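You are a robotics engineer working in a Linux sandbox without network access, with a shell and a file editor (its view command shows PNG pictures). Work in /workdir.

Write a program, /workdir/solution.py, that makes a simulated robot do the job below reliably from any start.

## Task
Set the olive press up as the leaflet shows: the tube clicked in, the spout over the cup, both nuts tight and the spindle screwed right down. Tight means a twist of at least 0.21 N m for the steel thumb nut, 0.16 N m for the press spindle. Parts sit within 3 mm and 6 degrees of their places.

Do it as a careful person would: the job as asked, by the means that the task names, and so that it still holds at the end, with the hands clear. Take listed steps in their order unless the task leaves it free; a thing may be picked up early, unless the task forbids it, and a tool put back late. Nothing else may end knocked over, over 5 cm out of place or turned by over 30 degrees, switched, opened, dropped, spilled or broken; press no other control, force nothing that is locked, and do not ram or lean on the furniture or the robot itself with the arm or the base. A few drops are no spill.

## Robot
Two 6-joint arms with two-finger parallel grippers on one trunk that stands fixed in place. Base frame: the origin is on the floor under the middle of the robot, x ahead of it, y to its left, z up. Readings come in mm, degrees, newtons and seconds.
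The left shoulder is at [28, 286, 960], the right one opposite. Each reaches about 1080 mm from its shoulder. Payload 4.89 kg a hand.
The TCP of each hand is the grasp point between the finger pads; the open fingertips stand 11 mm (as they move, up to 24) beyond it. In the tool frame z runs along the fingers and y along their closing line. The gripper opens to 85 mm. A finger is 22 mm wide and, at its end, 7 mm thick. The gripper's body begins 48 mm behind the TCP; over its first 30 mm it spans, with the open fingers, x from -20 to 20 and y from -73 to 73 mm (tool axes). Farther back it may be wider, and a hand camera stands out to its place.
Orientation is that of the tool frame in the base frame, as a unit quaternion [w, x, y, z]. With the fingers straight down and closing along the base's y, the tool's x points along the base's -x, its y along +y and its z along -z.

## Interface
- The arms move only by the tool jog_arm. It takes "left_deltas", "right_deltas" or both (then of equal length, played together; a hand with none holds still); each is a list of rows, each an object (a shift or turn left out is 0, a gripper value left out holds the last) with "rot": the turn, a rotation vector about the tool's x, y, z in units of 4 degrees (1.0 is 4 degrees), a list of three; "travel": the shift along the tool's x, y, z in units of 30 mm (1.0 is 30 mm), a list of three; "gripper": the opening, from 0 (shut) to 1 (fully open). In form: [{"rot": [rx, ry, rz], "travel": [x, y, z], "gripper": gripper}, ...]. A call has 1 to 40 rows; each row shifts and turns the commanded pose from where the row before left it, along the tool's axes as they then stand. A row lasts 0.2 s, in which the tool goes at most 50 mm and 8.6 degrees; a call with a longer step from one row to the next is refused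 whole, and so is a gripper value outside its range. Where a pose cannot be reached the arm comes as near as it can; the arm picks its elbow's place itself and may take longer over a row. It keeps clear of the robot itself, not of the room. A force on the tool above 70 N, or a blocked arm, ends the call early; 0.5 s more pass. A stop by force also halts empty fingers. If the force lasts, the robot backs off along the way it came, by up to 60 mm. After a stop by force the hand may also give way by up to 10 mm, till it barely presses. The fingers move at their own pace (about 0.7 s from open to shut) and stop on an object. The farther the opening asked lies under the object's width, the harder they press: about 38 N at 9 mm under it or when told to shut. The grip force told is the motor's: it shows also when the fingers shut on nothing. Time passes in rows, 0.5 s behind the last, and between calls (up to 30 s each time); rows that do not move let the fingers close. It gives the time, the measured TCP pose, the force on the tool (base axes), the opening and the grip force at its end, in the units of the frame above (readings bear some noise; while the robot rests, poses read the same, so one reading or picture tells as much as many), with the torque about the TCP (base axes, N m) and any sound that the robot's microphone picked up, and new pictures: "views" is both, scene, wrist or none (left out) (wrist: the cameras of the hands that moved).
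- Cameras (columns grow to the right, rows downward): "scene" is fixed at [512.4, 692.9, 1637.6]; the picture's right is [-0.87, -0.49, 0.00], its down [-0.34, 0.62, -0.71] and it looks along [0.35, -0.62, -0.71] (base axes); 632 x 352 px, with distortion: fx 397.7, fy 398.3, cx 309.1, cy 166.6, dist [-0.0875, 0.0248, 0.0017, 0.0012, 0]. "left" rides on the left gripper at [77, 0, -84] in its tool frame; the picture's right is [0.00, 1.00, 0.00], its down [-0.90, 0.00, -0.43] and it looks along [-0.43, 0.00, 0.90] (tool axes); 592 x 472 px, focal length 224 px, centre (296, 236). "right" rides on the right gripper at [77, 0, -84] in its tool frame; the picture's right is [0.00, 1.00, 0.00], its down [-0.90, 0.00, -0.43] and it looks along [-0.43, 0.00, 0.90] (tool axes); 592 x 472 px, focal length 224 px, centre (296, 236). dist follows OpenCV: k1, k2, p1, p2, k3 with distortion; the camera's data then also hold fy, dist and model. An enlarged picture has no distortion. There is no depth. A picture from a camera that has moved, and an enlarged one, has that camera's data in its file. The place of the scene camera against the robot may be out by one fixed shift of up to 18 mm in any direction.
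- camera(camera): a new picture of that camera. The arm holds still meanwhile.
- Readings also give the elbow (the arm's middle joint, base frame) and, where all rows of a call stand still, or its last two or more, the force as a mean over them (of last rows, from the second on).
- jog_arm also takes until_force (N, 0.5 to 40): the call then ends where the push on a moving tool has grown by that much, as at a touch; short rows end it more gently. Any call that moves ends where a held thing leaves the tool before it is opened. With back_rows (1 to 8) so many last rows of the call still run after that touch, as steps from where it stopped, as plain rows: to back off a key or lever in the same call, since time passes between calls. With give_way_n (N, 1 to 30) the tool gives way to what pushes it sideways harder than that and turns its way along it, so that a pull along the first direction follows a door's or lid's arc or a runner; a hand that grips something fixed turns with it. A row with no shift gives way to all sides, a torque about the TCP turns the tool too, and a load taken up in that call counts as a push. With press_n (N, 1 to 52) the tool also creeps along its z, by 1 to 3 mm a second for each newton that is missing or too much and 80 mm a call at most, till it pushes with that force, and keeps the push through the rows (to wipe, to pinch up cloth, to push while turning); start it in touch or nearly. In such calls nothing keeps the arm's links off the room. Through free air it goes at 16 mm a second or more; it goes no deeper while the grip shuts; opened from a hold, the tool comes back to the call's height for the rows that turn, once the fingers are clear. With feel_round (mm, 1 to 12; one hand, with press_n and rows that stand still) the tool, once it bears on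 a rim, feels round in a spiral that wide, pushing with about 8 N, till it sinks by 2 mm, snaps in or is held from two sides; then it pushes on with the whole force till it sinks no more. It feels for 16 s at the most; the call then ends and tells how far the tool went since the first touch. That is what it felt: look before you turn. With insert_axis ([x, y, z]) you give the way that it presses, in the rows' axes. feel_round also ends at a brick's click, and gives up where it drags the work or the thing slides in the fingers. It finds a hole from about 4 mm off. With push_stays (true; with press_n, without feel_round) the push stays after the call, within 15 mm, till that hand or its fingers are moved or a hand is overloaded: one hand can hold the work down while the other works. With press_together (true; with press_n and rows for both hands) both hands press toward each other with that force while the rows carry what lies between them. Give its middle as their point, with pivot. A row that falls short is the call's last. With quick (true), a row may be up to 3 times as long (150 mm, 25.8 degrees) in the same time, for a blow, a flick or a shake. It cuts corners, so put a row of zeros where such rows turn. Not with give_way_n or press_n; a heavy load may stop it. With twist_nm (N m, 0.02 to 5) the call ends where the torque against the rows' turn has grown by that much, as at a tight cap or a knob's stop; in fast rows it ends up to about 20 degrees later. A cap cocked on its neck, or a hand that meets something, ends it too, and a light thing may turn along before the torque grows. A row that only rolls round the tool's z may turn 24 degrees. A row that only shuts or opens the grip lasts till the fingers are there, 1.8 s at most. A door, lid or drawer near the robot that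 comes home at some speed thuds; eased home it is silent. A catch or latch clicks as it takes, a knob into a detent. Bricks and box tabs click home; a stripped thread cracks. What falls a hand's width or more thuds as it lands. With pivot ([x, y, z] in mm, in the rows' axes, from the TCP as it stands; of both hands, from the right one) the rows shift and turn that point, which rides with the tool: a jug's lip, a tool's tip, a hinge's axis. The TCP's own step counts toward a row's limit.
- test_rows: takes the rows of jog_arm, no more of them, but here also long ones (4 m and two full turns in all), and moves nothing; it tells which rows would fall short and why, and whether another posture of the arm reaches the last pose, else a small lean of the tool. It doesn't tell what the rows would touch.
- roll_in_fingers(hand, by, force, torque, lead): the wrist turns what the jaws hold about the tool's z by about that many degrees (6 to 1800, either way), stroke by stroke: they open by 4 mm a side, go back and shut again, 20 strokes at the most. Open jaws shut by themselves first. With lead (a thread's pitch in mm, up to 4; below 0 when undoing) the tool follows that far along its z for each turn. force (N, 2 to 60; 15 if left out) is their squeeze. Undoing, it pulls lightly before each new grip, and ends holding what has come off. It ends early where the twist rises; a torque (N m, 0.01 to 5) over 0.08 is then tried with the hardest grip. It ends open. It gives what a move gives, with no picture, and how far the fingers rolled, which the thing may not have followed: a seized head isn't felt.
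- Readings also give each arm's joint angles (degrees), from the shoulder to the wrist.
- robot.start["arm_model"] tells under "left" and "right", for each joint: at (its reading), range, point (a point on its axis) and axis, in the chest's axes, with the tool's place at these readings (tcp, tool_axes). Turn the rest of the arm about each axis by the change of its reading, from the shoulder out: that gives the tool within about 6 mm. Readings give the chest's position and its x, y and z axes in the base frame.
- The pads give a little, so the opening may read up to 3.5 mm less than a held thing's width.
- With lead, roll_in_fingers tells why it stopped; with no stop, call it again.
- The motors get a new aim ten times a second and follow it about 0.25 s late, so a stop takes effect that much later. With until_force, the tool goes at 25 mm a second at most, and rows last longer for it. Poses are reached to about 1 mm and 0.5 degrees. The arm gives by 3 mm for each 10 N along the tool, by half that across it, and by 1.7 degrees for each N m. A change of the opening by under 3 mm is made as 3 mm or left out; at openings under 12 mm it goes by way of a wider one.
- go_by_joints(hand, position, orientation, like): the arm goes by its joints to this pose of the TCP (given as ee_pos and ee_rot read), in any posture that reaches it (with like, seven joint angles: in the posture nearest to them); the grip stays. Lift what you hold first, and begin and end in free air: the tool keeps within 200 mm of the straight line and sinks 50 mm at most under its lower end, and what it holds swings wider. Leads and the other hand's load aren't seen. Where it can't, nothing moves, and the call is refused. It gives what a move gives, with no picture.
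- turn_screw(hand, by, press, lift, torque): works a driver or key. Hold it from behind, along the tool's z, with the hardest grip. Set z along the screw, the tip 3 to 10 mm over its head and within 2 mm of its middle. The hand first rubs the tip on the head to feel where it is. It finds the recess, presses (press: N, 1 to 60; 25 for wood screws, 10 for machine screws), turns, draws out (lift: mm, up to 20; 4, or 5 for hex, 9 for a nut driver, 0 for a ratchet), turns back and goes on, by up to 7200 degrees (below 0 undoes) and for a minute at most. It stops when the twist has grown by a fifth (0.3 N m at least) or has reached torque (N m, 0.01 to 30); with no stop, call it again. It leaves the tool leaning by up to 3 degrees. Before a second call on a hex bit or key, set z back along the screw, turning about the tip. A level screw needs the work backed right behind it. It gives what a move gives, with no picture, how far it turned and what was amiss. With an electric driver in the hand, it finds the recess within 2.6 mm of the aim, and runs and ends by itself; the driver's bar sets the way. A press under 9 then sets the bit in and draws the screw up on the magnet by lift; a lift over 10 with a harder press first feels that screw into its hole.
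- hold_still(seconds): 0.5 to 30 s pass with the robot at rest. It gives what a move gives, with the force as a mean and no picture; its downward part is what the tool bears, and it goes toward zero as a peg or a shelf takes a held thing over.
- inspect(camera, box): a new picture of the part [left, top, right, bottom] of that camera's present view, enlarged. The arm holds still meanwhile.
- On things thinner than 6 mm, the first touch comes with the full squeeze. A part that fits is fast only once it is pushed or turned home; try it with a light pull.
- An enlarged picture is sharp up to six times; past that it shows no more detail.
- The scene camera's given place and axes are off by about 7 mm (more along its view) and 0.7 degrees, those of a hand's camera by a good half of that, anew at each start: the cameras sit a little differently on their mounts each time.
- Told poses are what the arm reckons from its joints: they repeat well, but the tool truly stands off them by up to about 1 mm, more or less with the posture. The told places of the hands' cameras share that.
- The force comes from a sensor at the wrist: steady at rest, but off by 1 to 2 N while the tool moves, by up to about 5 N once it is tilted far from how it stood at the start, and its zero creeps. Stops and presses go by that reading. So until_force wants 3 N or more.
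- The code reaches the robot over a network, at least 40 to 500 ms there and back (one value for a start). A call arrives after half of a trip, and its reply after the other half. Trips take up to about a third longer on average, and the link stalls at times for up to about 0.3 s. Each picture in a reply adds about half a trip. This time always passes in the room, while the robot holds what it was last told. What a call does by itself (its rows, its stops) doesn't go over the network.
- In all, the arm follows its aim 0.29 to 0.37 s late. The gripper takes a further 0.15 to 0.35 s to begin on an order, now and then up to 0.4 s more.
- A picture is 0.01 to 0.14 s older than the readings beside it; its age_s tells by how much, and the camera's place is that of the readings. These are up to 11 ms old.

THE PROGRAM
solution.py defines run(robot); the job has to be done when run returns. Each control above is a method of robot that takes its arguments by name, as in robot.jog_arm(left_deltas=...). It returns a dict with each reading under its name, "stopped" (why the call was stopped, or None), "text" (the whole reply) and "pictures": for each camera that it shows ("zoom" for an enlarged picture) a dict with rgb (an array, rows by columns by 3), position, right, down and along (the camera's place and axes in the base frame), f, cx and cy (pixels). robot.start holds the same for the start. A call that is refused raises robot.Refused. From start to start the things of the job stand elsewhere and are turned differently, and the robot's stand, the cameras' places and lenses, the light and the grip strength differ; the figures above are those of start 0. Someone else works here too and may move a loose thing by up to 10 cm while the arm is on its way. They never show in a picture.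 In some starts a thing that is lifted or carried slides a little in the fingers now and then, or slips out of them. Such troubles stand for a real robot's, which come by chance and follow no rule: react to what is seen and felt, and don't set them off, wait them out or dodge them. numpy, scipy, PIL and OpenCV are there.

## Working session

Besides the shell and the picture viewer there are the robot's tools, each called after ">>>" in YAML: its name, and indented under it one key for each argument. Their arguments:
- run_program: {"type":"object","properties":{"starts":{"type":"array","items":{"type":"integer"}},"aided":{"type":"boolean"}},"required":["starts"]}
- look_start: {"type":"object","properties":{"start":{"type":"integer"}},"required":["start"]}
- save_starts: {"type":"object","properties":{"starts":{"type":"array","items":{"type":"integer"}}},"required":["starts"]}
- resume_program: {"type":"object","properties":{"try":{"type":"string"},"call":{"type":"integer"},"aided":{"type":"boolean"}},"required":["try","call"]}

Start 0 reads:
clock: 0.0
left_ee_pos: [534.7, 167.5, 1170.3]
left_ee_rot: [0.0, 0.001, 1.0, -0.001]
left_force: [0.0, 0.0, 0.0]
left_moment: [0.0, 0.0, 0.0]
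left_opening: 85.2
left_grasp_force: 0.0
left_joint angles: [13.6, 4.0, 0.0, 81.8, 85.9, 90.0, 13.5]
left_elbow: [87.0, 406.2, 1384.1]
right_ee_pos: [531.1, -272.0, 1137.0]
right_ee_rot: [0.0, 0.0, 1.0, -0.002]
right_force: [0.0, 0.0, 0.0]
right_moment: [0.0, 0.0, 0.0]
right_opening: 85.2
right_grasp_force: 0.0
right_joint angles: [1.8, -2.2, 0.0, 93.1, 90.9, 90.2, 1.8]
right_elbow: [42.8, -413.9, 1385.0]
chest position: [-0.2, -0.1, 960.0]
chest axes: [[1.0, 0.0, 0.0], [0.0, 1.0, 0.0], [0.0, 0.0, 1.0]]
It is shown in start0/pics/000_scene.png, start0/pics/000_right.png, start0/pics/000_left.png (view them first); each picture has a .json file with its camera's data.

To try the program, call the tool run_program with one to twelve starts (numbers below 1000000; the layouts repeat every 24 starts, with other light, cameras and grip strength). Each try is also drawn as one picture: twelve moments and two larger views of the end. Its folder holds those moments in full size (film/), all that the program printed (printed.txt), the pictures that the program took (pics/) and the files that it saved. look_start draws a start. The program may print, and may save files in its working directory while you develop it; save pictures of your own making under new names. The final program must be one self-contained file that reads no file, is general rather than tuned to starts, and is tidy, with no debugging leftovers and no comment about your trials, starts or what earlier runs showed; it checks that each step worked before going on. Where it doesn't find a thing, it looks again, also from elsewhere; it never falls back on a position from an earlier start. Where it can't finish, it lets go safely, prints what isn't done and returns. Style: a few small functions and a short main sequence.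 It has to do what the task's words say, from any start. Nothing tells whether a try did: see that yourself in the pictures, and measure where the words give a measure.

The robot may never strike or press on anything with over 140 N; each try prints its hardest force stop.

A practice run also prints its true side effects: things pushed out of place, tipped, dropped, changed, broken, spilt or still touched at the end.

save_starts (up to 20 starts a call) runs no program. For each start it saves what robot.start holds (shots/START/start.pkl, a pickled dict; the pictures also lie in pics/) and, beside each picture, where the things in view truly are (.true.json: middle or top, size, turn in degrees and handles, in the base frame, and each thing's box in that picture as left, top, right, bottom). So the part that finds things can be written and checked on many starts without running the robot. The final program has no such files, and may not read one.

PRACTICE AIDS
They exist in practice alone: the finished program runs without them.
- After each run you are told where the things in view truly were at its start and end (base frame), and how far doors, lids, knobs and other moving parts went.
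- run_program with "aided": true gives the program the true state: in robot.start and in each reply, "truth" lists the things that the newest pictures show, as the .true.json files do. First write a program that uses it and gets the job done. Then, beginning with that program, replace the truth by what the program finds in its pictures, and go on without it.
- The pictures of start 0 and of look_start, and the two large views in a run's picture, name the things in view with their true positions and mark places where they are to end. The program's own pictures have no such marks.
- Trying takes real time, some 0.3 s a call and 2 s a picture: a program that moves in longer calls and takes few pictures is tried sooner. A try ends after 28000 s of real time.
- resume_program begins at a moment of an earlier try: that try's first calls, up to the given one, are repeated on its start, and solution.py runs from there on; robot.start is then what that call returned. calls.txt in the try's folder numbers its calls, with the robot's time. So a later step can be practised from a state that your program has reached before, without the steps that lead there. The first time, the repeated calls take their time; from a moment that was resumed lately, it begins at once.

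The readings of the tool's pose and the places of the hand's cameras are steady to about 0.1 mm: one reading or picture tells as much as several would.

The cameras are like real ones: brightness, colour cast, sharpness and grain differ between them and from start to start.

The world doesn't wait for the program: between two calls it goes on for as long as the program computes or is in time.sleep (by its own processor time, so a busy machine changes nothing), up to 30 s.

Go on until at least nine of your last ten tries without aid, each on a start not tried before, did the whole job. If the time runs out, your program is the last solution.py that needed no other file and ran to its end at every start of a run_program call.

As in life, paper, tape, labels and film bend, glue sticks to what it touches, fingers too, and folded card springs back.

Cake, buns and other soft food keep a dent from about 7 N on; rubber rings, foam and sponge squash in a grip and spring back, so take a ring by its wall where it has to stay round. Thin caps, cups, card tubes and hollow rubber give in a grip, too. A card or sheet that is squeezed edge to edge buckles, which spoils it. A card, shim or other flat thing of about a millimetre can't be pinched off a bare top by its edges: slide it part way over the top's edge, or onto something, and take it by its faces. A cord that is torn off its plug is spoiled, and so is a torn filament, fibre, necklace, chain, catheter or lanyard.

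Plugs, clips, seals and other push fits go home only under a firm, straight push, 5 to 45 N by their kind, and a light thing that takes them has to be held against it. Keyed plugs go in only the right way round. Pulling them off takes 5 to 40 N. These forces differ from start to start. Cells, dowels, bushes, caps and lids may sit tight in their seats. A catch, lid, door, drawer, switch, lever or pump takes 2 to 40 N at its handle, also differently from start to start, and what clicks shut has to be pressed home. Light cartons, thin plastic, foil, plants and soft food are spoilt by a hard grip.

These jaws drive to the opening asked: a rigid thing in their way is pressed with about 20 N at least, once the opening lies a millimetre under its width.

```bash
cd /workdir; ls -laR . | head -50; cat start0/pics/*.json
```

```text
.:
total 16
drwxr-xr-x  4 agent agent 4096 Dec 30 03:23 .
drwxr-xr-x 22 root  root  4096 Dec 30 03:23 ..
drwxr-xr-x  2 agent agent 4096 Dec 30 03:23 pics
drwxr-xr-x  3 agent agent 4096 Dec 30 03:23 start0

./pics:
total 8
drwxr-xr-x 2 agent agent 4096 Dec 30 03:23 .
drwxr-xr-x 4 agent agent 4096 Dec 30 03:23 ..

./start0:
total 12
drwxr-xr-x 3 agent agent 4096 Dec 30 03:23 .
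drwxr-xr-x 4 agent agent 4096 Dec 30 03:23 ..
drwxr-xr-x 2 agent agent 4096 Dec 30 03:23 pics

./start0/pics:
total 1224
drwxr-xr-x 2 agent agent   4096 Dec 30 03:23 .
drwxr-xr-x 3 agent agent   4096 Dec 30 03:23 ..
-rw-r--r-- 1 agent agent    193 Jan  1  1970 000_left.json
-rw-r--r-- 1 agent agent 393176 Jan  1  1970 000_left.png
-rw-r--r-- 1 agent agent    196 Jan  1  1970 000_right.json
-rw-r--r-- 1 agent agent 443240 Jan  1  1970 000_right.png
-rw-r--r-- 1 agent agent    274 Jan  1  1970 000_scene.json
-rw-r--r-- 1 agent agent 393071 Jan  1  1970 000_scene.png
{"position": [457.7, 167.1, 1255.1], "right": [0.0008, 1.0, -0.0013], "down": [0.9023, -0.0002, 0.431], "along": [0.431, -0.0015, -0.9023], "f": 223.8, "cx": 296.0, "cy": 236.0, "age_s": 0.035}{"position": [453.4, -271.8, 1221.7], "right": [-0.0009, 1.0, -0.0037], "down": [0.9022, 0.0024, 0.4312], "along": [0.4312, -0.0029, -0.9022], "f": 223.8, "cx": 296.0, "cy": 236.0, "age_s": 0.026}{"position": [512.4, 692.9, 1637.6], "right": [-0.8728, -0.488, 0.0], "down": [-0.3448, 0.6166, -0.7078], "along": [0.3454, -0.6178, -0.7065], "f": 397.7, "cx": 309.1, "cy": 166.6, "fy": 398.3, "dist": [-0.0875, 0.0248, 0.0017, 0.0012, 0], "model": "radial", "age_s": 0.069}
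```

View /workdir/start0/pics/000_scene.png

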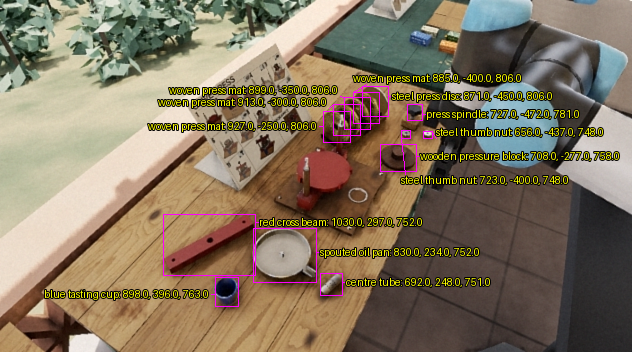

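View /workdir/start0/pics/000_right.png

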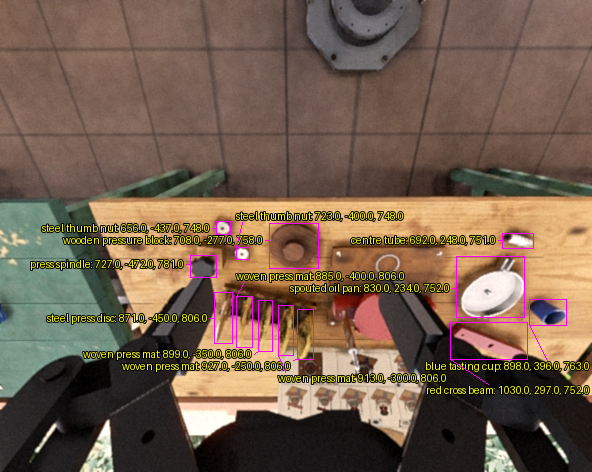

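View /workdir/start0/pics/000_left.png

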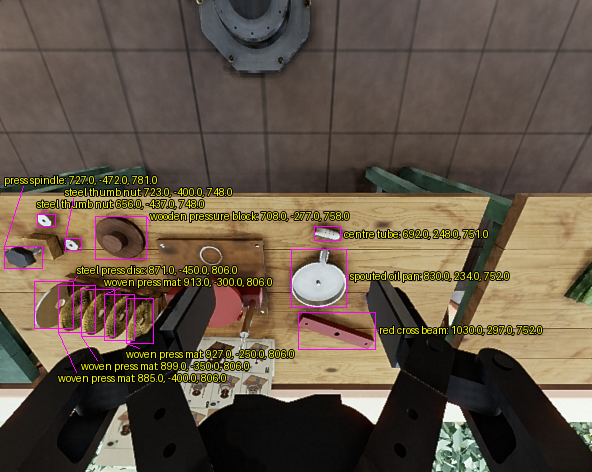

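>>> save_starts:
  starts: [0,1,2,3,4,5,6,7,8,9,10,11,12,13,14,15,16,17,18,19]

```text
shots/0: start.pkl, pics/000_scene.true.json, pics/000_right.true.json, pics/000_left.true.json
shots/1: start.pkl, pics/000_scene.true.json, pics/000_right.true.json, pics/000_left.true.json
shots/2: start.pkl, pics/000_scene.true.json, pics/000_right.true.json, pics/000_left.true.json
shots/3: start.pkl, pics/000_scene.true.json, pics/000_right.true.json, pics/000_left.true.json
shots/4: start.pkl, pics/000_scene.true.json, pics/000_right.true.json, pics/000_left.true.json
shots/5: start.pkl, pics/000_scene.true.json, pics/000_right.true.json, pics/000_left.true.json
shots/6: start.pkl, pics/000_scene.true.json, pics/000_right.true.json, pics/000_left.true.json
shots/7: start.pkl, pics/000_scene.true.json, pics/000_right.true.json, pics/000_left.true.json
shots/8: start.pkl, pics/000_scene.true.json, pics/000_right.true.json, pics/000_left.true.json
shots/9: start.pkl, pics/000_scene.true.json, pics/000_right.true.json, pics/000_left.true.json
shots/10: start.pkl, pics/000_scene.true.json, pics/000_right.true.json, pics/000_left.true.json
shots/11: start.pkl, pics/000_scene.true.json, pics/000_right.true.json, pics/000_left.true.json
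shots/12: start.pkl, pics/000_scene.true.json, pics/000_right.true.json, pics/000_left.true.json
shots/13: start.pkl, pics/000_scene.true.json, pics/000_right.true.json, pics/000_left.true.json
shots/14: start.pkl, pics/000_scene.true.json, pics/000_right.true.json, pics/000_left.true.json
shots/15: start.pkl, pics/000_scene.true.json, pics/000_right.true.json, pics/000_left.true.json
shots/16: start.pkl, pics/000_scene.true.json, pics/000_right.true.json, pics/000_left.true.json
shots/17: start.pkl, pics/000_scene.true.json, pics/000_right.true.json, pics/000_left.true.json
shots/18: start.pkl, pics/000_scene.true.json, pics/000_right.true.json, pics/000_left.true.json
shots/19: start.pkl, pics/000_scene.true.json, pics/000_right.true.json, pics/000_left.true.json
```

>>> look_start:
  start: 1

```text
clock: 0.0
left_ee_pos: [516.2, 219.3, 1104.4]
left_ee_rot: [0.0, 0.0, 1.0, 0.0]
left_force: [0.0, 0.0, 0.0]
left_moment: [0.0, 0.0, 0.0]
left_opening: 85.3
left_grasp_force: 0.1
left_joint angles: [8.1, -1.4, 0.0, 97.0, 95.6, 90.0, 8.2]
left_elbow: [48.8, 415.0, 1384.9]
right_ee_pos: [487.5, -276.6, 1175.4]
right_ee_rot: [0.0, 0.0, 1.0, 0.0]
right_force: [0.0, 0.0, 0.0]
right_moment: [0.0, 0.0, 0.0]
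right_opening: 85.3
right_grasp_force: 0.1
right_joint angles: [1.3, -8.1, 0.0, 92.7, 84.6, 90.0, 1.3]
right_elbow: [-0.0, -414.1, 1381.0]
chest position: [0.1, -0.1, 959.9]
chest axes: [[1.0, 0.0, 0.0], [0.0, 1.0, 0.0], [0.0, 0.0, 1.0]]
pictures: runs/002_start1/pics/000_scene.png, runs/002_start1/pics/000_right.png, runs/002_start1/pics/000_left.png
```

```bash
cd /workdir; ls shots/0/pics; cat shots/0/pics/000_scene.true.json; python3 -c "
import pickle
d=pickle.load(open('shots/0/start.pkl','rb'))
for k,v in d.items():
    if k=='pictures':
        for c,p in v.items(): print(c,{a:(b if a!='rgb' else b.shape) for a,b in p.items()})
    else: print(k,v)
"; nproc; free -g; python3 -V; pip list 2>/dev/null
```

```text
000_left.json
000_left.png
000_left.true.json
000_right.json
000_right.png
000_right.true.json
000_scene.json
000_scene.png
000_scene.true.json
{"time_s": 0.0, "things": [{"name": "blue tasting cup", "centre": [898.0, 396.0, 763.0], "size": [54.0, 54.0, 46.0], "yaw": -112.0, "tilt": 0, "foot_top_z": [740.0, 786.0], "box": [215, 277, 238, 306]}, {"name": "spouted oil pan", "centre": [830.0, 234.0, 752.0], "size": [150.0, 179.0, 24.0], "yaw": -97.0, "tilt": 0, "foot_top_z": [740.0, 764.0], "box": [253, 228, 316, 282]}, {"name": "woven press mat", "centre": [927.0, -250.0, 806.0], "size": [120.0, 120.0, 10.0], "yaw": -16.0, "tilt": 90, "foot_top_z": [732.0, 879.0], "box": [323, 111, 350, 142]}, {"name": "woven press mat", "centre": [913.0, -300.0, 806.0], "size": [120.0, 120.0, 10.0], "yaw": -16.0, "tilt": 90, "foot_top_z": [732.0, 879.0], "box": [333, 104, 360, 135]}, {"name": "steel press disc", "centre": [871.0, -450.0, 806.0], "size": [120.0, 120.0, 4.0], "yaw": -16.0, "tilt": 90, "foot_top_z": [732.0, 879.0], "box": [362, 86, 388, 116]}, {"name": "woven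 press mat", "centre": [899.0, -350.0, 806.0], "size": [120.0, 120.0, 10.0], "yaw": -16.0, "tilt": 90, "foot_top_z": [732.0, 879.0], "box": [344, 97, 370, 129]}, {"name": "woven press mat", "centre": [885.0, -400.0, 806.0], "size": [120.0, 120.0, 10.0], "yaw": -16.0, "tilt": 90, "foot_top_z": [732.0, 879.0], "box": [353, 92, 379, 123]}, {"name": "wooden pressure block", "centre": [708.0, -277.0, 758.0], "size": [116.0, 116.0, 36.0], "yaw": -121.0, "tilt": 0, "foot_top_z": [740.0, 776.0], "box": [380, 144, 416, 171]}, {"name": "red cross beam", "centre": [1030.0, 297.0, 752.0], "size": [250.0, 40.0, 24.0], "yaw": 66.0, "tilt": 0, "foot_top_z": [740.0, 764.0], "box": [163, 214, 255, 275]}, {"name": "centre tube", "centre": [692.0, 248.0, 751.0], "size": [22.0, 22.0, 62.0], "yaw": 73.0, "tilt": 90, "foot_top_z": [740.0, 762.0], "box": [320, 273, 342, 295]}, {"name": "steel thumb nut", "centre": [656.0, -437.0, 748.0], "size": [30.0, 30.0, 17.0], "yaw": -103.0, "tilt": 0, "foot_top_z": [740.0, 757.0], "box": [423, 131, 432, 138]}, {"name": "steel thumb nut", "centre": [723.0, -400.0, 748.0], "size": [30.0, 30.0, 17.0], "yaw": -131.0, "tilt": 0, "foot_top_z": [740.0, 757.0], "box": [401, 130, 410, 138]}, {"name": "press spindle", "centre": [727.0, -472.0, 781.0], "size": [55.0, 48.0, 73.0], "yaw": -97.0, "tilt": 0, "foot_top_z": [745.0, 818.0], "box": [407, 104, 422, 120]}]}stopped None
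text clock: 0.0
left_ee_pos: [534.7, 167.5, 1170.3]
left_ee_rot: [0.0, 0.001, 1.0, -0.001]
left_force: [0.0, 0.0, 0.0]
left_moment: [0.0, 0.0, 0.0]
left_opening: 85.2
left_grasp_force: 0.0
left_joint angles: [13.6, 4.0, 0.0, 81.8, 85.9, 90.0, 13.5]
left_elbow: [87.0, 406.2, 1384.1]
right_ee_pos: [531.1, -272.0, 1137.0]
right_ee_rot: [0.0, 0.0, 1.0, -0.002]
right_force: [0.0, 0.0, 0.0]
right_moment: [0.0, 0.0, 0.0]
right_opening: 85.2
right_grasp_force: 0.0
right_joint angles: [1.8, -2.2, 0.0, 93.1, 90.9, 90.2, 1.8]
right_elbow: [42.8, -413.9, 1385.0]
chest position: [-0.2, -0.1, 960.0]
chest axes: [[1.0, 0.0, 0.0], [0.0, 1.0, 0.0], [0.0, 0.0, 1.0]]
clock 0.0
left_ee_pos [534.7, 167.5, 1170.3]
left_ee_rot [0.0, 0.001, 1.0, -0.001]
left_force [0.0, 0.0, 0.0]
left_moment [0.0, 0.0, 0.0]
left_opening 85.2
left_grasp_force 0.0
left_joint angles [13.6, 4.0, 0.0, 81.8, 85.9, 90.0, 13.5]
left_elbow [87.0, 406.2, 1384.1]
right_ee_pos [531.1, -272.0, 1137.0]
right_ee_rot [0.0, 0.0, 1.0, -0.002]
right_force [0.0, 0.0, 0.0]
right_moment [0.0, 0.0, 0.0]
right_opening 85.2
right_grasp_force 0.0
right_joint angles [1.8, -2.2, 0.0, 93.1, 90.9, 90.2, 1.8]
right_elbow [42.8, -413.9, 1385.0]
chest position [-0.2, -0.1, 960.0]
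chest axes [[1.0, 0.0, 0.0], [0.0, 1.0, 0.0], [0.0, 0.0, 1.0]]
scene {'position': array([ 512.4,  692.9, 1637.6]), 'right': array([-0.8728, -0.488 ,  0.    ]), 'down': array([-0.3448,  0.6166, -0.7078]), 'along': array([ 0.3454, -0.6178, -0.7065]), 'f': 397.7, 'cx': 309.1, 'cy': 166.6, 'fy': 398.3, 'dist': array([-0.0875,  0.0248,  0.0017,  0.0012,  0.    ]), 'model': 'radial', 'age_s': 0.069, 'rgb': (352, 632, 3)}
right {'position': array([ 453.4, -271.8, 1221.7]), 'right': array([-9.0e-04,  1.0e+00, -3.7e-03]), 'down': array([0.9022, 0.0024, 0.4312]), 'along': array([ 0.4312, -0.0029, -0.9022]), 'f': 223.8, 'cx': 296.0, 'cy': 236.0, 'age_s': 0.026, 'rgb': (472, 592, 3)}
left {'position': array([ 457.7,  167.1, 1255.1]), 'right': array([ 8.0e-04,  1.0e+00, -1.3e-03]), 'down': array([ 9.023e-01, -2.000e-04,  4.310e-01]), 'along': array([ 0.431 , -0.0015, -0.9023]), 'f': 223.8, 'cx': 296.0, 'cy': 236.0, 'age_s': 0.035, 'rgb': (472, 592, 3)}
arm_model {'left': {'at': [13.57, 4.02, 0.0, 81.82, 85.88, 89.96, 13.49], 'range': [[-170.0, 170.0], [-95.0, 112.0], [0.0, 0.0], [2.0, 164.0], [-66.0, 273.0], [-170.0, 170.0], [-175.0, 175.0]], 'point': [[60.0, 420.0, 0.0], [27.6, 285.9, 0.0], [27.6, 285.9, 0.0], [87.3, 406.2, 424.0], [467.3, 314.5, 452.4], [437.5, 191.0, 452.4], [534.8, 167.5, 352.5]], 'axis': [[0.0, 0.0, -1.0], [0.2346, 0.9721, 0.0], [0.0, 0.0, 0.0], [0.2346, 0.9721, 0.0], [-0.2346, -0.9721, 0.0], [0.9721, -0.2346, 0.0007], [-0.0005, 0.0009, 1.0]], 'slides': [False, False, False, False, False, False, False], 'tcp': [534.9, 167.4, 210.5], 'tool_axes': [[-1.0, 0.0014, -0.0005], [0.0014, 1.0, -0.0009], [0.0005, -0.0009, -1.0]]}, 'right': {'at': [1.8, -2.24, 0.0, 93.1, 90.91, 90.19, 1.78], 'range': [[-170.0, 170.0], [-95.0, 112.0], [0.0, 0.0], [2.0, 164.0], [-66.0, 273.0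], [-170.0, 170.0], [-175.0, 175.0]], 'point': [[60.0, -420.0, 0.0], [55.7, -282.1, 0.0], [55.7, -282.1, 0.0], [43.2, -413.5, 424.7], [435.0, -401.2, 418.8], [431.0, -274.3, 418.8], [531.0, -271.5, 318.8]], 'axis': [[0.0, 0.0, 1.0], [-0.0314, 0.9995, 0.0], [0.0, 0.0, 0.0], [-0.0314, 0.9995, 0.0], [0.0314, -0.9995, 0.0], [-0.9995, -0.0314, -0.0007], [0.0008, -0.0033, -1.0]], 'slides': [False, False, False, False, False, False, False], 'tcp': [531.1, -271.9, 176.8], 'tool_axes': [[-1.0, -0.0004, -0.0008], [-0.0004, 1.0, -0.0033], [0.0008, -0.0033, -1.0]]}}
2
               total        used        free      shared  buff/cache   available
Mem:               3           0           3           0           0           3
Swap:              0           0           0
Python 3.13.15
```

View /workdir/runs/002_start1/pics/000_scene.png

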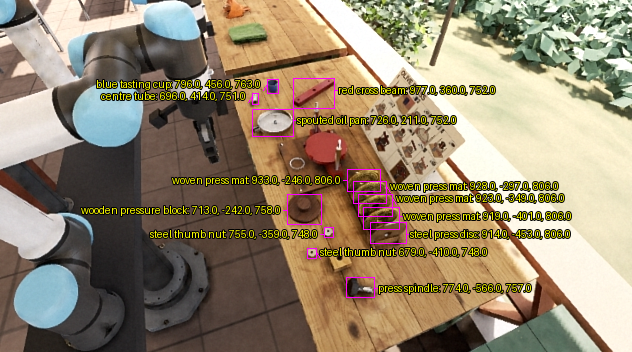

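```bash
cd /workdir; cat > tab.py <<'E'
import json,glob,pickle
for s in range(24):
    try: fs=glob.glob(f'shots/{s}/pics/*.true.json')
    except: continue
    if not fs: continue
    seen={}
    for f in fs:
        for t in json.load(open(f))['things']:
            seen[(t['name'],tuple(t['centre']))]=t
    d=pickle.load(open(f'shots/{s}/start.pkl','rb'))
    print('==',s,d['scene']['position'], d['left_ee_pos'],d['right_ee_pos'],d['chest position'],d['left']['f'],d['right']['f'])
    for k in sorted(seen):
        t=seen[k]; print('   ',t['name'],t['centre'],t['size'],t['yaw'],t['tilt'],t['foot_top_z'],{a:b for a,b in t.items() if a not in('name','centre','size','yaw','tilt','foot_top_z','box')} or '')
E
python3 tab.py | head -150
```

```text
Traceback (most recent call last):
  File "/workdir/tab.py", line 11, in <module>
    print('==',s,d['scene']['position'], d['left_ee_pos'],d['right_ee_pos'],d['chest position'],d['left']['f'],d['right']['f'])
                 ~^^^^^^^^^
KeyError: 'scene'
```

>>> save_starts:
  starts: [20,21,22,23]

```text
shots/20: start.pkl, pics/000_scene.true.json, pics/000_right.true.json, pics/000_left.true.json
shots/21: start.pkl, pics/000_scene.true.json, pics/000_right.true.json, pics/000_left.true.json
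shots/22: start.pkl, pics/000_scene.true.json, pics/000_right.true.json, pics/000_left.true.json
shots/23: start.pkl, pics/000_scene.true.json, pics/000_right.true.json, pics/000_left.true.json
```

```bash
cd /workdir; sed -i "s/d\['scene'\]/d['pictures']['scene']/; s/d\['left'\]/d['pictures']['left']/; s/d\['right'\]/d['pictures']['right']/" tab.py; python3 tab.py > tab.txt; python3 - <<'E'
import json,glob,pickle
for s in range(24):
    seen={}
    for f in glob.glob(f'/workdir/shots/{s}/pics/*.true.json'):
        for t in json.load(open(f))['things']:
            seen[(t['name'],tuple(t['centre']))]=t
    d=pickle.load(open(f'/workdir/shots/{s}/start.pkl','rb'))
    print('==',s,d['pictures']['scene']['position'], [int(x) for x in d['left_ee_pos']],[int(x) for x in d['right_ee_pos']],d['pictures']['left']['f'],d['pictures']['right']['f'])
    print('  ','; '.join(f"{k[0].split()[-1]} {int(k[1][0])},{int(k[1][1])},{int(k[1][2])} y{int(seen[k]['yaw'])} t{seen[k]['tilt']}" for k in sorted(seen)))
E
awk '/^   /{print $0}' tab.txt | sed -E 's/^ *([a-z ]+) \[[^]]*\] (\[[^]]*\]).*/\1 \2/' | sort | uniq -c
```

```text
== 0 [ 512.4  692.9 1637.6] [534, 167, 1170] [531, -272, 1137] 223.8 223.8
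   cup 898,396,763 y-112 t0; tube 692,248,751 y73 t90; spindle 727,-472,781 y-97 t0; beam 1030,297,752 y66 t0; pan 830,234,752 y-97 t0; disc 871,-450,806 y-16 t90; nut 656,-437,748 y-103 t0; nut 723,-400,748 y-131 t0; block 708,-277,758 y-121 t0; mat 885,-400,806 y-16 t90; mat 899,-350,806 y-16 t90; mat 913,-300,806 y-16 t90; mat 927,-250,806 y-16 t90
== 1 [ 538.3 -804.4 1667.9] [516, 219, 1104] [487, -276, 1175] 223.8 223.8
   cup 796,456,763 y71 t0; tube 696,414,751 y80 t90; spindle 774,-566,757 y-114 t74; beam 977,360,752 y-155 t0; pan 726,211,752 y-81 t0; disc 914,-453,806 y-5 t90; nut 679,-410,748 y164 t0; nut 755,-359,748 y-71 t0; block 713,-242,758 y-143 t0; mat 919,-401,806 y-5 t90; mat 923,-349,806 y-5 t90; mat 928,-297,806 y-5 t90; mat 933,-246,806 y-5 t90
== 2 [ 158.4 -980.9 2212. ] [536, 270, 1140] [566, -256, 1090] 223.8 223.8
   cup 851,450,763 y-118 t0; tube 735,498,751 y-74 t90; spindle 721,-377,776 y80 t0; beam 990,434,752 y90 t0; block 685,-370,755 y-108 t0; pan 719,306,752 y-80 t0; disc 936,-339,806 y5 t90; nut 646,-257,748 y146 t0; nut 779,-250,748 y120 t0; block 659,-138,758 y-17 t0; mat 916,-132,806 y5 t90; mat 921,-184,806 y5 t90; mat 926,-236,806 y5 t90; mat 931,-288,806 y5 t90
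== 3 [ 461.6 -813.  1624.4] [530, 180, 1111] [478, -290, 1130] 223.8 223.8
   cup 832,429,763 y1 t0; tube 709,405,751 y-148 t90; spindle 768,-559,757 y95 t74; beam 977,328,752 y-119 t0; pan 752,218,752 y-77 t0; disc 932,-440,806 y10 t90; nut 700,-392,748 y0 t0; nut 796,-314,748 y-106 t0; block 678,-253,758 y53 t0; mat 896,-235,806 y10 t90; mat 905,-286,806 y10 t90; mat 914,-338,806 y10 t90; mat 923,-389,806 y10 t90
== 4 [ 307.7 -702.3 2119.2] [575, 263, 1179] [542, -268, 1104] 223.8 223.8
   cup 805,431,763 y-49 t0; tube 704,456,751 y-61 t90; spindle 789,-511,757 y-87 t74; beam 1051,363,752 y-95 t0; block 750,-412,755 y-90 t0; pan 730,237,752 y29 t0; disc 890,-435,806 y-7 t90; nut 640,-287,748 y94 t0; nut 657,-368,748 y69 t0; block 743,-237,758 y-89 t0; mat 896,-384,806 y-7 t90; mat 903,-332,806 y-7 t90; mat 910,-281,806 y-7 t90; mat 916,-229,806 y-7 t90
== 5 [ 465.6 -757.5 1614.4] [581, 251, 1123] [487, -278, 1178] 223.8 223.8
   cup 823,451,763 y-91 t0; tube 738,464,751 y-15 t90; spindle 806,-532,757 y-121 t74; beam 923,354,752 y85 t0; pan 758,275,752 y84 t0; disc 932,-441,806 y0 t90; nut 654,-344,748 y178 t0; nut 790,-323,748 y89 t0; block 780,-222,758 y-84 t0; mat 932,-389,806 y0 t90; mat 933,-337,806 y0 t90; mat 933,-285,806 y0 t90; mat 933,-233,806 y0 t90
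== 6 [ 541.6  575.2 1826.6] [526, 193, 1098] [526, -320, 1079] 223.8 223.8
   cup 747,442,763 y-171 t0; tube 642,380,751 y-21 t90; spindle 795,-465,757 y-1 t74; beam 987,388,752 y33 t0; block 750,-412,755 y-90 t0; pan 737,251,752 y-86 t0; disc 915,-413,806 y2 t90; nut 721,-330,748 y65 t0; nut 786,-340,748 y71 t0; block 716,-201,758 y-42 t0; mat 906,-206,806 y2 t90; mat 908,-257,806 y2 t90; mat 911,-309,806 y2 t90; mat 913,-361,806 y2 t90
== 7 [ 524.7  534.6 1762. ] [551, 101, 1132] [534, -322, 1085] 223.8 223.8
   cup 751,337,763 y70 t0; tube 667,224,751 y113 t90; spindle 892,-605,757 y56 t74; beam 1020,251,752 y-128 t0; block 750,-512,755 y-90 t0; pan 809,148,752 y-89 t0; disc 955,-499,806 y1 t90; nut 677,-505,748 y-82 t0; nut 800,-308,748 y-68 t0; block 688,-330,758 y-68 t0; mat 952,-291,806 y1 t90; mat 953,-395,806 y1 t90; mat 953,-343,806 y1 t90; mat 954,-447,806 y1 t90
== 8 [ 535.9  759.6 1469. ] [539, 147, 1110] [628, -383, 1121] 223.8 223.8
   cup 926,401,763 y-28 t0; tube 787,438,751 y67 t90; spindle 716,-482,757 y33 t74; beam 1021,125,752 y-65 t0; block 756,-455,755 y-88 t0; pan 788,182,752 y33 t0; disc 919,-491,806 y2 t90; nut 691,-385,748 y115 t0; nut 806,-387,748 y74 t0; block 752,-267,758 y-171 t0; mat 910,-283,806 y2 t90; mat 912,-335,806 y2 t90; mat 915,-387,806 y2 t90; mat 917,-439,806 y2 t90
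== 9 [ 510.7 -770.5 1656.9] [544, 135, 1125] [572, -244, 1077] 223.8 223.8
   cup 915,458,763 y124 t0; tube 692,410,751 y-107 t90; spindle 840,-559,757 y-8 t74; beam 1018,303,752 y136 t0; block 750,-462,755 y-90 t0; pan 718,236,752 y13 t0; disc 947,-431,806 y5 t90; nut 669,-398,748 y-119 t0; nut 748,-395,748 y62 t0; block 728,-269,758 y133 t0; mat 927,-224,806 y5 t90; mat 932,-276,806 y5 t90; mat 937,-328,806 y5 t90; mat 942,-380,806 y5 t90
== 10 [ 495.6  704.4 1579.8] [536, 163, 1073] [568, -360, 1163] 223.8 223.8
   cup 839,324,763 y126 t0; tube 762,424,751 y75 t90; spindle 779,-498,781 y-90 t0; beam 972,232,752 y99 t0; pan 735,153,752 y-80 t0; disc 901,-536,806 y-11 t90; nut 665,-491,748 y-102 t0; nut 784,-367,748 y3 t0; block 656,-328,758 y35 t0; mat 910,-485,806 y-11 t90; mat 920,-434,806 y-11 t90; mat 930,-383,806 y-11 t90; mat 939,-331,806 y-11 t90
== 11 [ 403.1 -492.  1760.1] [659, 315, 1102] [493, -265, 1156] 223.8 223.8
   cup 849,457,763 y171 t0; tube 766,441,751 y-135 t90; spindle 703,-503,757 y58 t74; beam 969,320,752 y102 t0; pan 775,272,752 y-97 t0; disc 900,-421,806 y-16 t90; nut 656,-389,748 y76 t0; nut 723,-338,748 y-44 t0; block 698,-217,758 y177 t0; mat 914,-371,806 y-16 t90; mat 928,-321,806 y-16 t90; mat 941,-271,806 y-16 t90; mat 955,-221,806 y-16 t90
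== 12 [ 307.7 -703.3 2051.2] [588, 184, 1118] [608, -316, 1130] 223.8 223.8
   cup 860,517,763 y157 t0; tube 747,449,751 y75 t90; spindle 743,-517,757 y-56 t74; beam 947,262,752 y-70 t0; block 750,-412,755 y-90 t0; pan 753,261,752 y-61 t0; disc 926,-403,806 y5 t90; nut 677,-431,748 y-159 t0; nut 682,-364,748 y-47 t0; block 694,-218,758 y23 t0; mat 907,-196,806 y5 t90; mat 911,-248,806 y5 t90; mat 916,-300,806 y5 t90; mat 921,-352,806 y5 t90
== 13 [ -158.3 -1383.3  1903.2] [592, 140, 1108] [520, -381, 1178] 223.8 223.8
   cup 765,334,763 y104 t0; tube 635,322,751 y176 t90; spindle 876,-604,757 y-180 t74; beam 942,264,752 y-56 t0; pan 742,188,752 y-87 t0; disc 901,-469,806 y-2 t90; nut 718,-381,748 y-159 t0; nut 778,-581,748 y-50 t0; block 726,-252,758 y-122 t0; mat 902,-417,806 y-2 t90; mat 904,-365,806 y-2 t90; mat 905,-313,806 y-2 t90; mat 907,-261,806 y-2 t90
== 14 [ 415.1  739.4 2059.3] [603, 279, 1107] [657, -329, 1109] 223.8 223.8
   cup 804,452,763 y-4 t0; tube 737,458,751 y89 t90; spindle 677,-464,757 y43 t74; beam 1006,382,752 y30 t0; block 750,-362,755 y-90 t0; pan 752,297,752 y-73 t0; disc 954,-366,806 y13 t90; nut 658,-347,748 y128 t0; nut 813,-252,748 y-106 t0; block 667,-168,758 y-126 t0; mat 909,-163,806 y13 t90; mat 920,-214,806 y13 t90; mat 931,-265,806 y13 t90; mat 942,-315,806 y13 t90
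== 15 [ 569.6  532.3 1786.6] [521, 205, 1084] [580, -281, 1173] 223.8 223.8
   cup 711,447,763 y-7 t0; tube 625,411,751 y-49 t90; spindle 799,-526,757 y-30 t74; beam 918,258,752 y133 t0; pan 684,239,752 y110 t0; disc 953,-407,806 y14 t90; nut 687,-348,748 y-87 t0; nut 796,-252,748 y-121 t0; block 681,-240,758 y90 t0; mat 904,-205,806 y14 t90; mat 916,-256,806 y14 t90; mat 928,-306,806 y14 t90; mat 941,-357,806 y14 t90
== 16 [ 515.5 -975.9 1572.7] [512, 227, 1174] [372, -634, 1089] 223.8 223.8
   cup 787,406,763 y-100 t0; tube 670,431,751 y85 t90; spindle 811,-495,757 y151 t74; beam 1003,337,752 y134 t0; pan 742,234,752 y-95 t0; disc 952,-435,806 y6 t90; nut 657,-413,748 y59 t0; nut 799,-335,748 y-86 t0; block 721,-208,758 y87 t0; mat 930,-229,806 y6 t90; mat 936,-280,806 y6 t90; mat 941,-332,806 y6 t90; mat 947,-384,806 y6 t90
== 17 [ 446.5  527.3 1824.3] [520, 207, 1153] [632, -407, 1114] 223.8 223.8
   cup 675,499,763 y-91 t0; tube 665,331,751 y-68 t90; spindle 735,-529,757 y35 t74; beam 1031,356,752 y85 t0; block 750,-412,755 y-90 t0; pan 800,297,752 y-158 t0; disc 925,-441,806 y1 t90; nut 657,-340,748 y173 t0; nut 801,-346,748 y-120 t0; block 691,-228,758 y-168 t0; mat 920,-233,806 y1 t90; mat 922,-285,806 y1 t90; mat 923,-337,806 y1 t90; mat 924,-389,806 y1 t90
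== 18 [ 508.8 -497.3 1770.1] [573, 251, 1172] [508, -237, 1161] 223.8 223.8
   cup 833,521,763 y146 t0; tube 704,408,751 y-32 t90; spindle 784,-443,757 y65 t74; beam 946,282,752 y108 t0; pan 716,224,752 y-83 t0; disc 927,-419,806 y-10 t90; nut 706,-407,748 y-41 t0; nut 816,-222,748 y-106 t0; block 691,-255,758 y92 t0; mat 936,-368,806 y-10 t90; mat 946,-317,806 y-10 t90; mat 955,-266,806 y-10 t90; mat 965,-215,806 y-10 t90
== 19 [ 569.2 -768.2 1836.9] [552, 91, 1073] [354, -660, 1140] 223.8 223.8
   cup 836,330,763 y-165 t0; tube 715,419,751 y105 t90; spindle 765,-566,776 y-86 t0; beam 918,221,752 y-94 t0; pan 757,191,752 y-81 t0; disc 926,-513,806 y-12 t90; nut 675,-492,748 y9 t0; nut 806,-408,748 y-91 t0; block 702,-340,758 y84 t0; mat 936,-462,806 y-12 t90; mat 946,-411,806 y-12 t90; mat 957,-360,806 y-12 t90; mat 967,-309,806 y-12 t90
== 20 [ 492.1 -903.2 1539.7] [531, 178, 1097] [482, -356, 1091] 223.8 223.8
   cup 935,241,763 y-122 t0; tube 683,364,751 y-17 t90; spindle 764,-529,757 y-63 t74; beam 1015,272,752 y93 t0; block 747,-482,755 y-111 t0; pan 731,198,752 y-157 t0; disc 958,-468,806 y5 t90; nut 701,-393,748 y-85 t0; nut 824,-302,748 y7 t0; block 664,-251,758 y109 t0; mat 939,-261,806 y5 t90; mat 944,-312,806 y5 t90; mat 949,-364,806 y5 t90; mat 953,-416,806 y5 t90
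== 21 [ 409.1 -703.1 1668.7] [536, 164, 1173] [529, -272, 1105] 223.8 223.8
   cup 790,379,763 y-77 t0; tube 687,370,751 y42 t90; spindle 729,-586,757 y102 t74; beam 900,244,752 y-84 t0; pan 736,183,752 y-94 t0; disc 974,-454,806 y15 t90; nut 650,-502,748 y-7 t0; nut 829,-418,748 y79 t0; block 738,-308,758 y-163 t0; mat 919,-254,806 y15 t90; mat 933,-304,806 y15 t90; mat 946,-354,806 y15 t90; mat 960,-404,806 y15 t90
== 22 [ 557.9 -784.7 1521.9] [530, 180, 1156] [484, -281, 1154] 223.8 223.8
   cup 831,410,763 y-51 t0; tube 729,363,751 y169 t90; spindle 674,-463,757 y25 t74; beam 1029,252,752 y-3 t0; pan 749,226,752 y-98 t0; disc 882,-488,806 y-20 t90; nut 645,-329,748 y80 t0; nut 672,-389,748 y-73 t0; block 743,-289,758 y177 t0; mat 900,-439,806 y-20 t90; mat 917,-390,806 y-20 t90; mat 935,-341,806 y-20 t90; mat 953,-292,806 y-20 t90
== 23 [ 425.9 -766.3 1928. ] [527, 190, 1109] [578, -286, 1088] 223.8 223.8
   cup 822,555,763 y120 t0; tube 635,359,751 y180 t90; spindle 681,-370,757 y-59 t74; beam 1008,261,752 y-99 t0; block 750,-362,755 y-90 t0; pan 826,301,752 y-84 t0; disc 898,-389,806 y9 t90; nut 677,-283,748 y111 t0; nut 762,-286,748 y173 t0; block 711,-170,758 y175 t0; mat 865,-184,806 y9 t90; mat 873,-235,806 y9 t90; mat 881,-287,806 y9 t90; mat 890,-338,806 y9 t90
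     24 blue tasting cup [54.0, 54.0, 46.0]
     24 centre tube [22.0, 22.0, 62.0]
     24 press spindle [55.0, 48.0, 73.0]
     24 red cross beam [250.0, 40.0, 24.0]
     11 spindle block [56.0, 56.0, 30.0]
     24 spouted oil pan [150.0, 179.0, 24.0]
     24 steel press disc [120.0, 120.0, 4.0]
     48 steel thumb nut [30.0, 30.0, 17.0]
     24 wooden pressure block [116.0, 116.0, 36.0]
     96 woven press mat [120.0, 120.0, 10.0]
```

```bash
cd /workdir; mkdir -p dev; cat > dev/base.py <<'E'
import math, pickle, json
import numpy as np
import cv2
from scipy.spatial.transform import Rotation as Rot

def unit(v):
    v = np.asarray(v, float); return v / np.linalg.norm(v)

def frame(z, y):
    z = unit(z); y = np.asarray(y, float); y = unit(y - z * (y @ z))
    return np.column_stack([np.cross(y, z), y, z])

def down(yaw=0.0):
    return Rot.from_euler('z', yaw, degrees=True).as_matrix() @ np.diag([-1., 1, -1])

class Arm:
    def __init__(s, robot, side, r):
        s.robot, s.side = robot, side
        s.take(r)
    def take(s, r):
        s.r = r
        s.p = np.array(r[s.side + '_ee_pos'], float)
        w, x, y, z = r[s.side + '_ee_rot']
        s.R = Rot.from_quat([x, y, z, w]).as_matrix()
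        s.F = np.array(r[s.side + '_force']); s.M = np.array(r[s.side + '_moment'])
        s.open = r[s.side + '_opening']
        return r
    def rows(s, p, R, step=45., turn=8., grip=None, p0=None, R0=None):
        p0 = s.p if p0 is None else p0; R0 = s.R if R0 is None else R0
        rv = Rot.from_matrix(R0.T @ R).as_rotvec()
        d = np.asarray(p, float) - p0
        n = max(1, int(math.ceil(max(np.linalg.norm(d) / step, np.degrees(np.linalg.norm(rv)) / turn))))
        out = []
        for i in range(n):
            Ri = R0 @ Rot.from_rotvec(rv * i / n).as_matrix()
            row = dict(rot=list(np.degrees(rv) / n / 4), travel=list(Ri.T @ d / n / 30))
            if grip is not None: row['gripper'] = grip
            out.append(row)
        return out
    def jog(s, rows, **k):
        return s.take(s.robot.jog_arm(**{s.side + '_deltas': rows}, **k))
    def move(s, p, R=None, step=45., turn=8., grip=None, **k):
        R = s.R if R is None else R
        rows = s.rows(p, R, step, turn, grip)
        while rows:
            r = s.jog(rows[:40], **k); rows = rows[40:]
            if r['stopped']: print('stopped', r['stopped']); break
        print(s.side, 'at', s.p.round(1), 'err', (s.p - p).round(1), round(float(np.degrees(Rot.from_matrix(s.R.T @ R).magnitude())), 1), s.r[s.side + '_joint angles'])
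        return r

CAM = np.array([77., 0, -84]); 
def look_pose(target, dist, along, right=(0, 1, 0)):
    """tool pose with the camera at dist from target looking along"""
    along = unit(along); right = np.asarray(right, float); right = unit(right - along * (right @ along))
    dn = np.cross(along, right)
    C = np.column_stack([right, dn, along])
    a = math.atan2(0.431, 0.9023)
    Ct = np.column_stack([[0, 1, 0], [-math.cos(a), 0, -math.sin(a)], [-math.sin(a), 0, math.cos(a)]])
    R = C @ Ct.T
    return np.asarray(target, float) - along * dist - R @ CAM, R

def project(pic, P):
    d = np.asarray(P, float) - pic['position']
    z = d @ pic['along']
    return np.stack([pic['cx'] + pic['f'] * (d @ pic['right']) / z, pic['cy'] + pic['f'] * (d @ pic['down']) / z], -1)
E
cat > dev/e1.py <<'E'
def run(robot):
    L = Arm(robot, 'left', robot.start); R = Arm(robot, 'right', robot.start)
    r = robot.inspect(camera='scene', box=[190, 35, 320, 195])
    print(r['text']); print({k: (v if k != 'rgb' else v.shape) for k, v in r['pictures']['zoom'].items()})
    p, Q = look_pose([1130, -100, 860], 400, [0.8, 0, -0.6])
    r = R.move(p, Q, views='wrist')
    print(r['text'])
    r = robot.inspect(camera='right', box=[196, 136, 396, 336])
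    print(r['text']); print({k: (v if k != 'rgb' else v.shape) for k, v in r['pictures']['zoom'].items()})
E
cat dev/base.py dev/e1.py > solution.py
```

```text
(no output)
```

>>> run_program:
  starts: [0]
  aided: true

```text
start 0: the program ran to its end; ended at 3 s after 3 calls; force stops 0; side effects: none; picture: runs/004_start0/film.png
truly, at the start (base frame, mm): blue tasting cup middle [898.0, 396.0, 763.0], turned -112.0 degrees; spouted oil pan middle [830.0, 234.0, 752.0], turned -97.0 degrees; woven press mat middle [927.0, -250.0, 806.0], turned -16.0 degrees; woven press mat middle [913.0, -300.0, 806.0], turned -16.0 degrees; steel press disc middle [871.0, -450.0, 806.0], turned -16.0 degrees; woven press mat middle [899.0, -350.0, 806.0], turned -16.0 degrees; woven press mat middle [885.0, -400.0, 806.0], turned -16.0 degrees; wooden pressure block middle [708.0, -277.0, 758.0], turned -121.0 degrees; red cross beam middle [1030.0, 297.0, 752.0], turned 66.0 degrees; centre tube middle [692.0, 248.0, 751.0], turned 73.0 degrees; steel thumb nut middle [656.0, -437.0, 748.0], turned -103.0 degrees; steel thumb nut middle [723.0, -400.0, 748.0], turned -131.0 degrees; press spindle middle [727.0, -472.0, 781.0], turned -97.0 degrees
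truly, at the end (base frame, mm): blue tasting cup middle [898.0, 396.0, 763.0], turned -112.0 degrees; spouted oil pan middle [830.0, 234.0, 752.0], turned -97.0 degrees; woven press mat middle [927.0, -250.0, 806.0], turned -16.0 degrees; woven press mat middle [913.0, -300.0, 806.0], turned -16.0 degrees; steel press disc middle [871.0, -450.0, 806.0], turned -16.0 degrees; woven press mat middle [899.0, -350.0, 806.0], turned -16.0 degrees; woven press mat middle [885.0, -400.0, 806.0], turned -16.0 degrees; wooden pressure block middle [708.0, -277.0, 758.0], turned -121.0 degrees; red cross beam middle [1030.0, 297.0, 752.0], turned 66.0 degrees; centre tube middle [692.0, 248.0, 751.0], turned 73.0 degrees; steel thumb nut middle [656.0, -437.0, 748.0], turned -103.0 degrees; steel thumb nut middle [723.0, -400.0, 748.0], turned -131.0 degrees; press spindle middle [727.0, -472.0, 781.0], turned -97.0 degrees; leaflet middle [1163.0, -114.0, 873.0], turned -93.0 degrees; mat rack middle [899.0, -350.0, 761.0], turned -106.0 degrees
2.16 times; it has an f, cx and cy of its own
{'position': array([ 512.4,  692.9, 1637.6]), 'right': array([-0.8728, -0.488 ,  0.    ]), 'down': array([-0.3448,  0.6166, -0.7078]), 'along': array([ 0.3454, -0.6178, -0.7065]), 'f': 858.6, 'cx': 435.2, 'cy': 289.4, 'age_s': 0.082, 'rgb': (351, 632, 3)}
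right at [ 916.6 -100.1 1061.7] err [-0.6 -0.1  0.5] 0.4 [13.7, 48.6, 0.0, 42.8, 118.0, 96.2, 12.5]
clock: 2.9
left_ee_pos: [534.5, 167.6, 1170.4]
left_ee_rot: [0.001, 0.001, 1.0, 0.0]
left_force: [0.5, 0.6, 0.1]
left_moment: [-0.11, 0.06, -0.02]
left_opening: 85.2
left_grasp_force: 0.0
left_joint angles: [13.6, 4.0, 0.0, 81.8, 85.9, 90.0, 13.5]
left_elbow: [87.0, 406.2, 1384.1]
right_ee_pos: [916.6, -100.1, 1061.7]
right_ee_rot: [0.236, 0.002, 0.972, 0.001]
right_force: [0.6, -0.1, -0.1]
right_moment: [0.03, 0.0, 0.03]
right_opening: 85.2
right_grasp_force: 0.1
right_joint angles: [13.7, 48.6, 0.0, 42.8, 118.0, 96.2, 12.5]
right_elbow: [367.9, -337.9, 1241.1]
right joints allow a turn about the tool's z of: [160.0, -180.0]
chest position: [-0.3, 0.0, 960.0]
chest axes: [[1.0, 0.0001, 0.0001], [-0.0001, 1.0, -0.0001], [-0.0001, 0.0001, 1.0]]
2.36 times; it has an f, cx and cy of its own
{'position': array([ 808.5, -100. , 1101.2]), 'right': array([0.0021, 1.    , 0.0026]), 'down': array([ 0.6026, -0.0034,  0.7981]), 'along': array([ 7.981e-01, -1.000e-04, -6.026e-01]), 'f': 528.2, 'cx': 296.0, 'cy': 236.0, 'age_s': 0.05, 'rgb': (472, 592, 3)}
```

```bash
cd /workdir; find runs/004_start0 -type f | head -40; cat runs/004_start0/calls.txt; cat runs/004_start0/printed.txt | head -20
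```

```text
runs/004_start0/film/01_0s.png
runs/004_start0/film/03_0s.png
runs/004_start0/film/11_3s.png
runs/004_start0/film/07_3s.png
runs/004_start0/film/10_3s.png
runs/004_start0/film/06_3s.png
runs/004_start0/film/02_0s.png
runs/004_start0/film/09_3s.png
runs/004_start0/film/00_0s.png
runs/004_start0/film/04_0s.png
runs/004_start0/film/08_3s.png
runs/004_start0/film/05_0s.png
runs/004_start0/calls.txt
runs/004_start0/solution.py
runs/004_start0/printed.txt
runs/004_start0/pics/000_scene.png
runs/004_start0/pics/003_zoom.json
runs/004_start0/pics/000_left.json
runs/004_start0/pics/000_left.png
runs/004_start0/pics/000_scene.json
runs/004_start0/pics/000_right.png
runs/004_start0/pics/002_right.png
runs/004_start0/pics/002_right.json
runs/004_start0/pics/001_zoom.png
runs/004_start0/pics/001_zoom.json
runs/004_start0/pics/003_zoom.png
runs/004_start0/pics/000_right.json
runs/004_start0/film.png
1 0.1 s inspect
2 2.9 s jog_arm
3 3.1 s inspect
2.16 times; it has an f, cx and cy of its own
{'position': array([ 512.4,  692.9, 1637.6]), 'right': array([-0.8728, -0.488 ,  0.    ]), 'down': array([-0.3448,  0.6166, -0.7078]), 'along': array([ 0.3454, -0.6178, -0.7065]), 'f': 858.6, 'cx': 435.2, 'cy': 289.4, 'age_s': 0.082, 'rgb': (351, 632, 3)}
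right at [ 916.6 -100.1 1061.7] err [-0.6 -0.1  0.5] 0.4 [13.7, 48.6, 0.0, 42.8, 118.0, 96.2, 12.5]
clock: 2.9
left_ee_pos: [534.5, 167.6, 1170.4]
left_ee_rot: [0.001, 0.001, 1.0, 0.0]
left_force: [0.5, 0.6, 0.1]
left_moment: [-0.11, 0.06, -0.02]
left_opening: 85.2
left_grasp_force: 0.0
left_joint angles: [13.6, 4.0, 0.0, 81.8, 85.9, 90.0, 13.5]
left_elbow: [87.0, 406.2, 1384.1]
right_ee_pos: [916.6, -100.1, 1061.7]
right_ee_rot: [0.236, 0.002, 0.972, 0.001]
right_force: [0.6, -0.1, -0.1]
right_moment: [0.03, 0.0, 0.03]
right_opening: 85.2
right_grasp_force: 0.1
right_joint angles: [13.7, 48.6, 0.0, 42.8, 118.0, 96.2, 12.5]
right_elbow: [367.9, -337.9, 1241.1]
```

View /workdir/runs/004_start0/film.png

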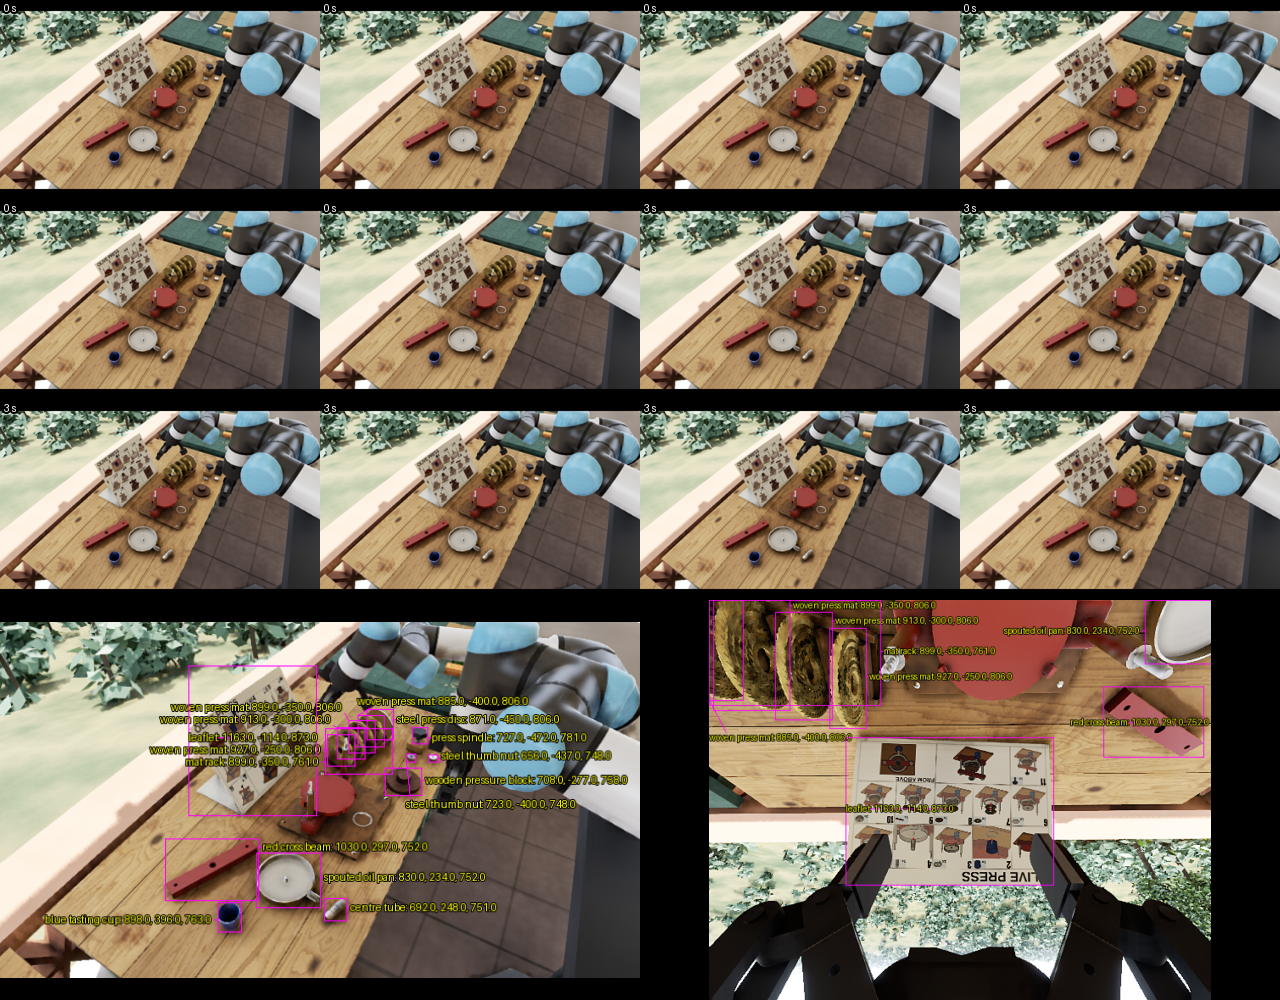

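```bash
cd /workdir; cat > dev/e1.py <<'E'
def zoom(robot, cam, pic, P, half):
    u, v = project(pic, P)
    w = half; h = half * 472 / 592
    box = [int(max(0, u - w)), int(max(0, v - h)), int(min(592, u + w)), int(min(472, v + h))]
    return robot.inspect(camera=cam, box=box)['pictures']['zoom']
def run(robot):
    L = Arm(robot, 'left', robot.start); R = Arm(robot, 'right', robot.start)
    c = np.array([1163, -114, 880.])
    p, Q = look_pose(c + [0, 0, 50], 300, [0.9, 0, -0.3])
    R.move([800, -114, 1100], Q)
    r = R.move(p, Q, views='wrist')
    pic = r['pictures']['right']
    zoom(robot, 'right', pic, c, 170)
    up = unit([0.3, 0, 0.95])
    for dz in (85, 0, -85):
        for dy in (105, 0, -105):
            zoom(robot, 'right', pic, c + up * dz + [0, dy, 0], 55)
E
cat dev/base.py dev/e1.py > solution.py
```

```text
(no output)
```

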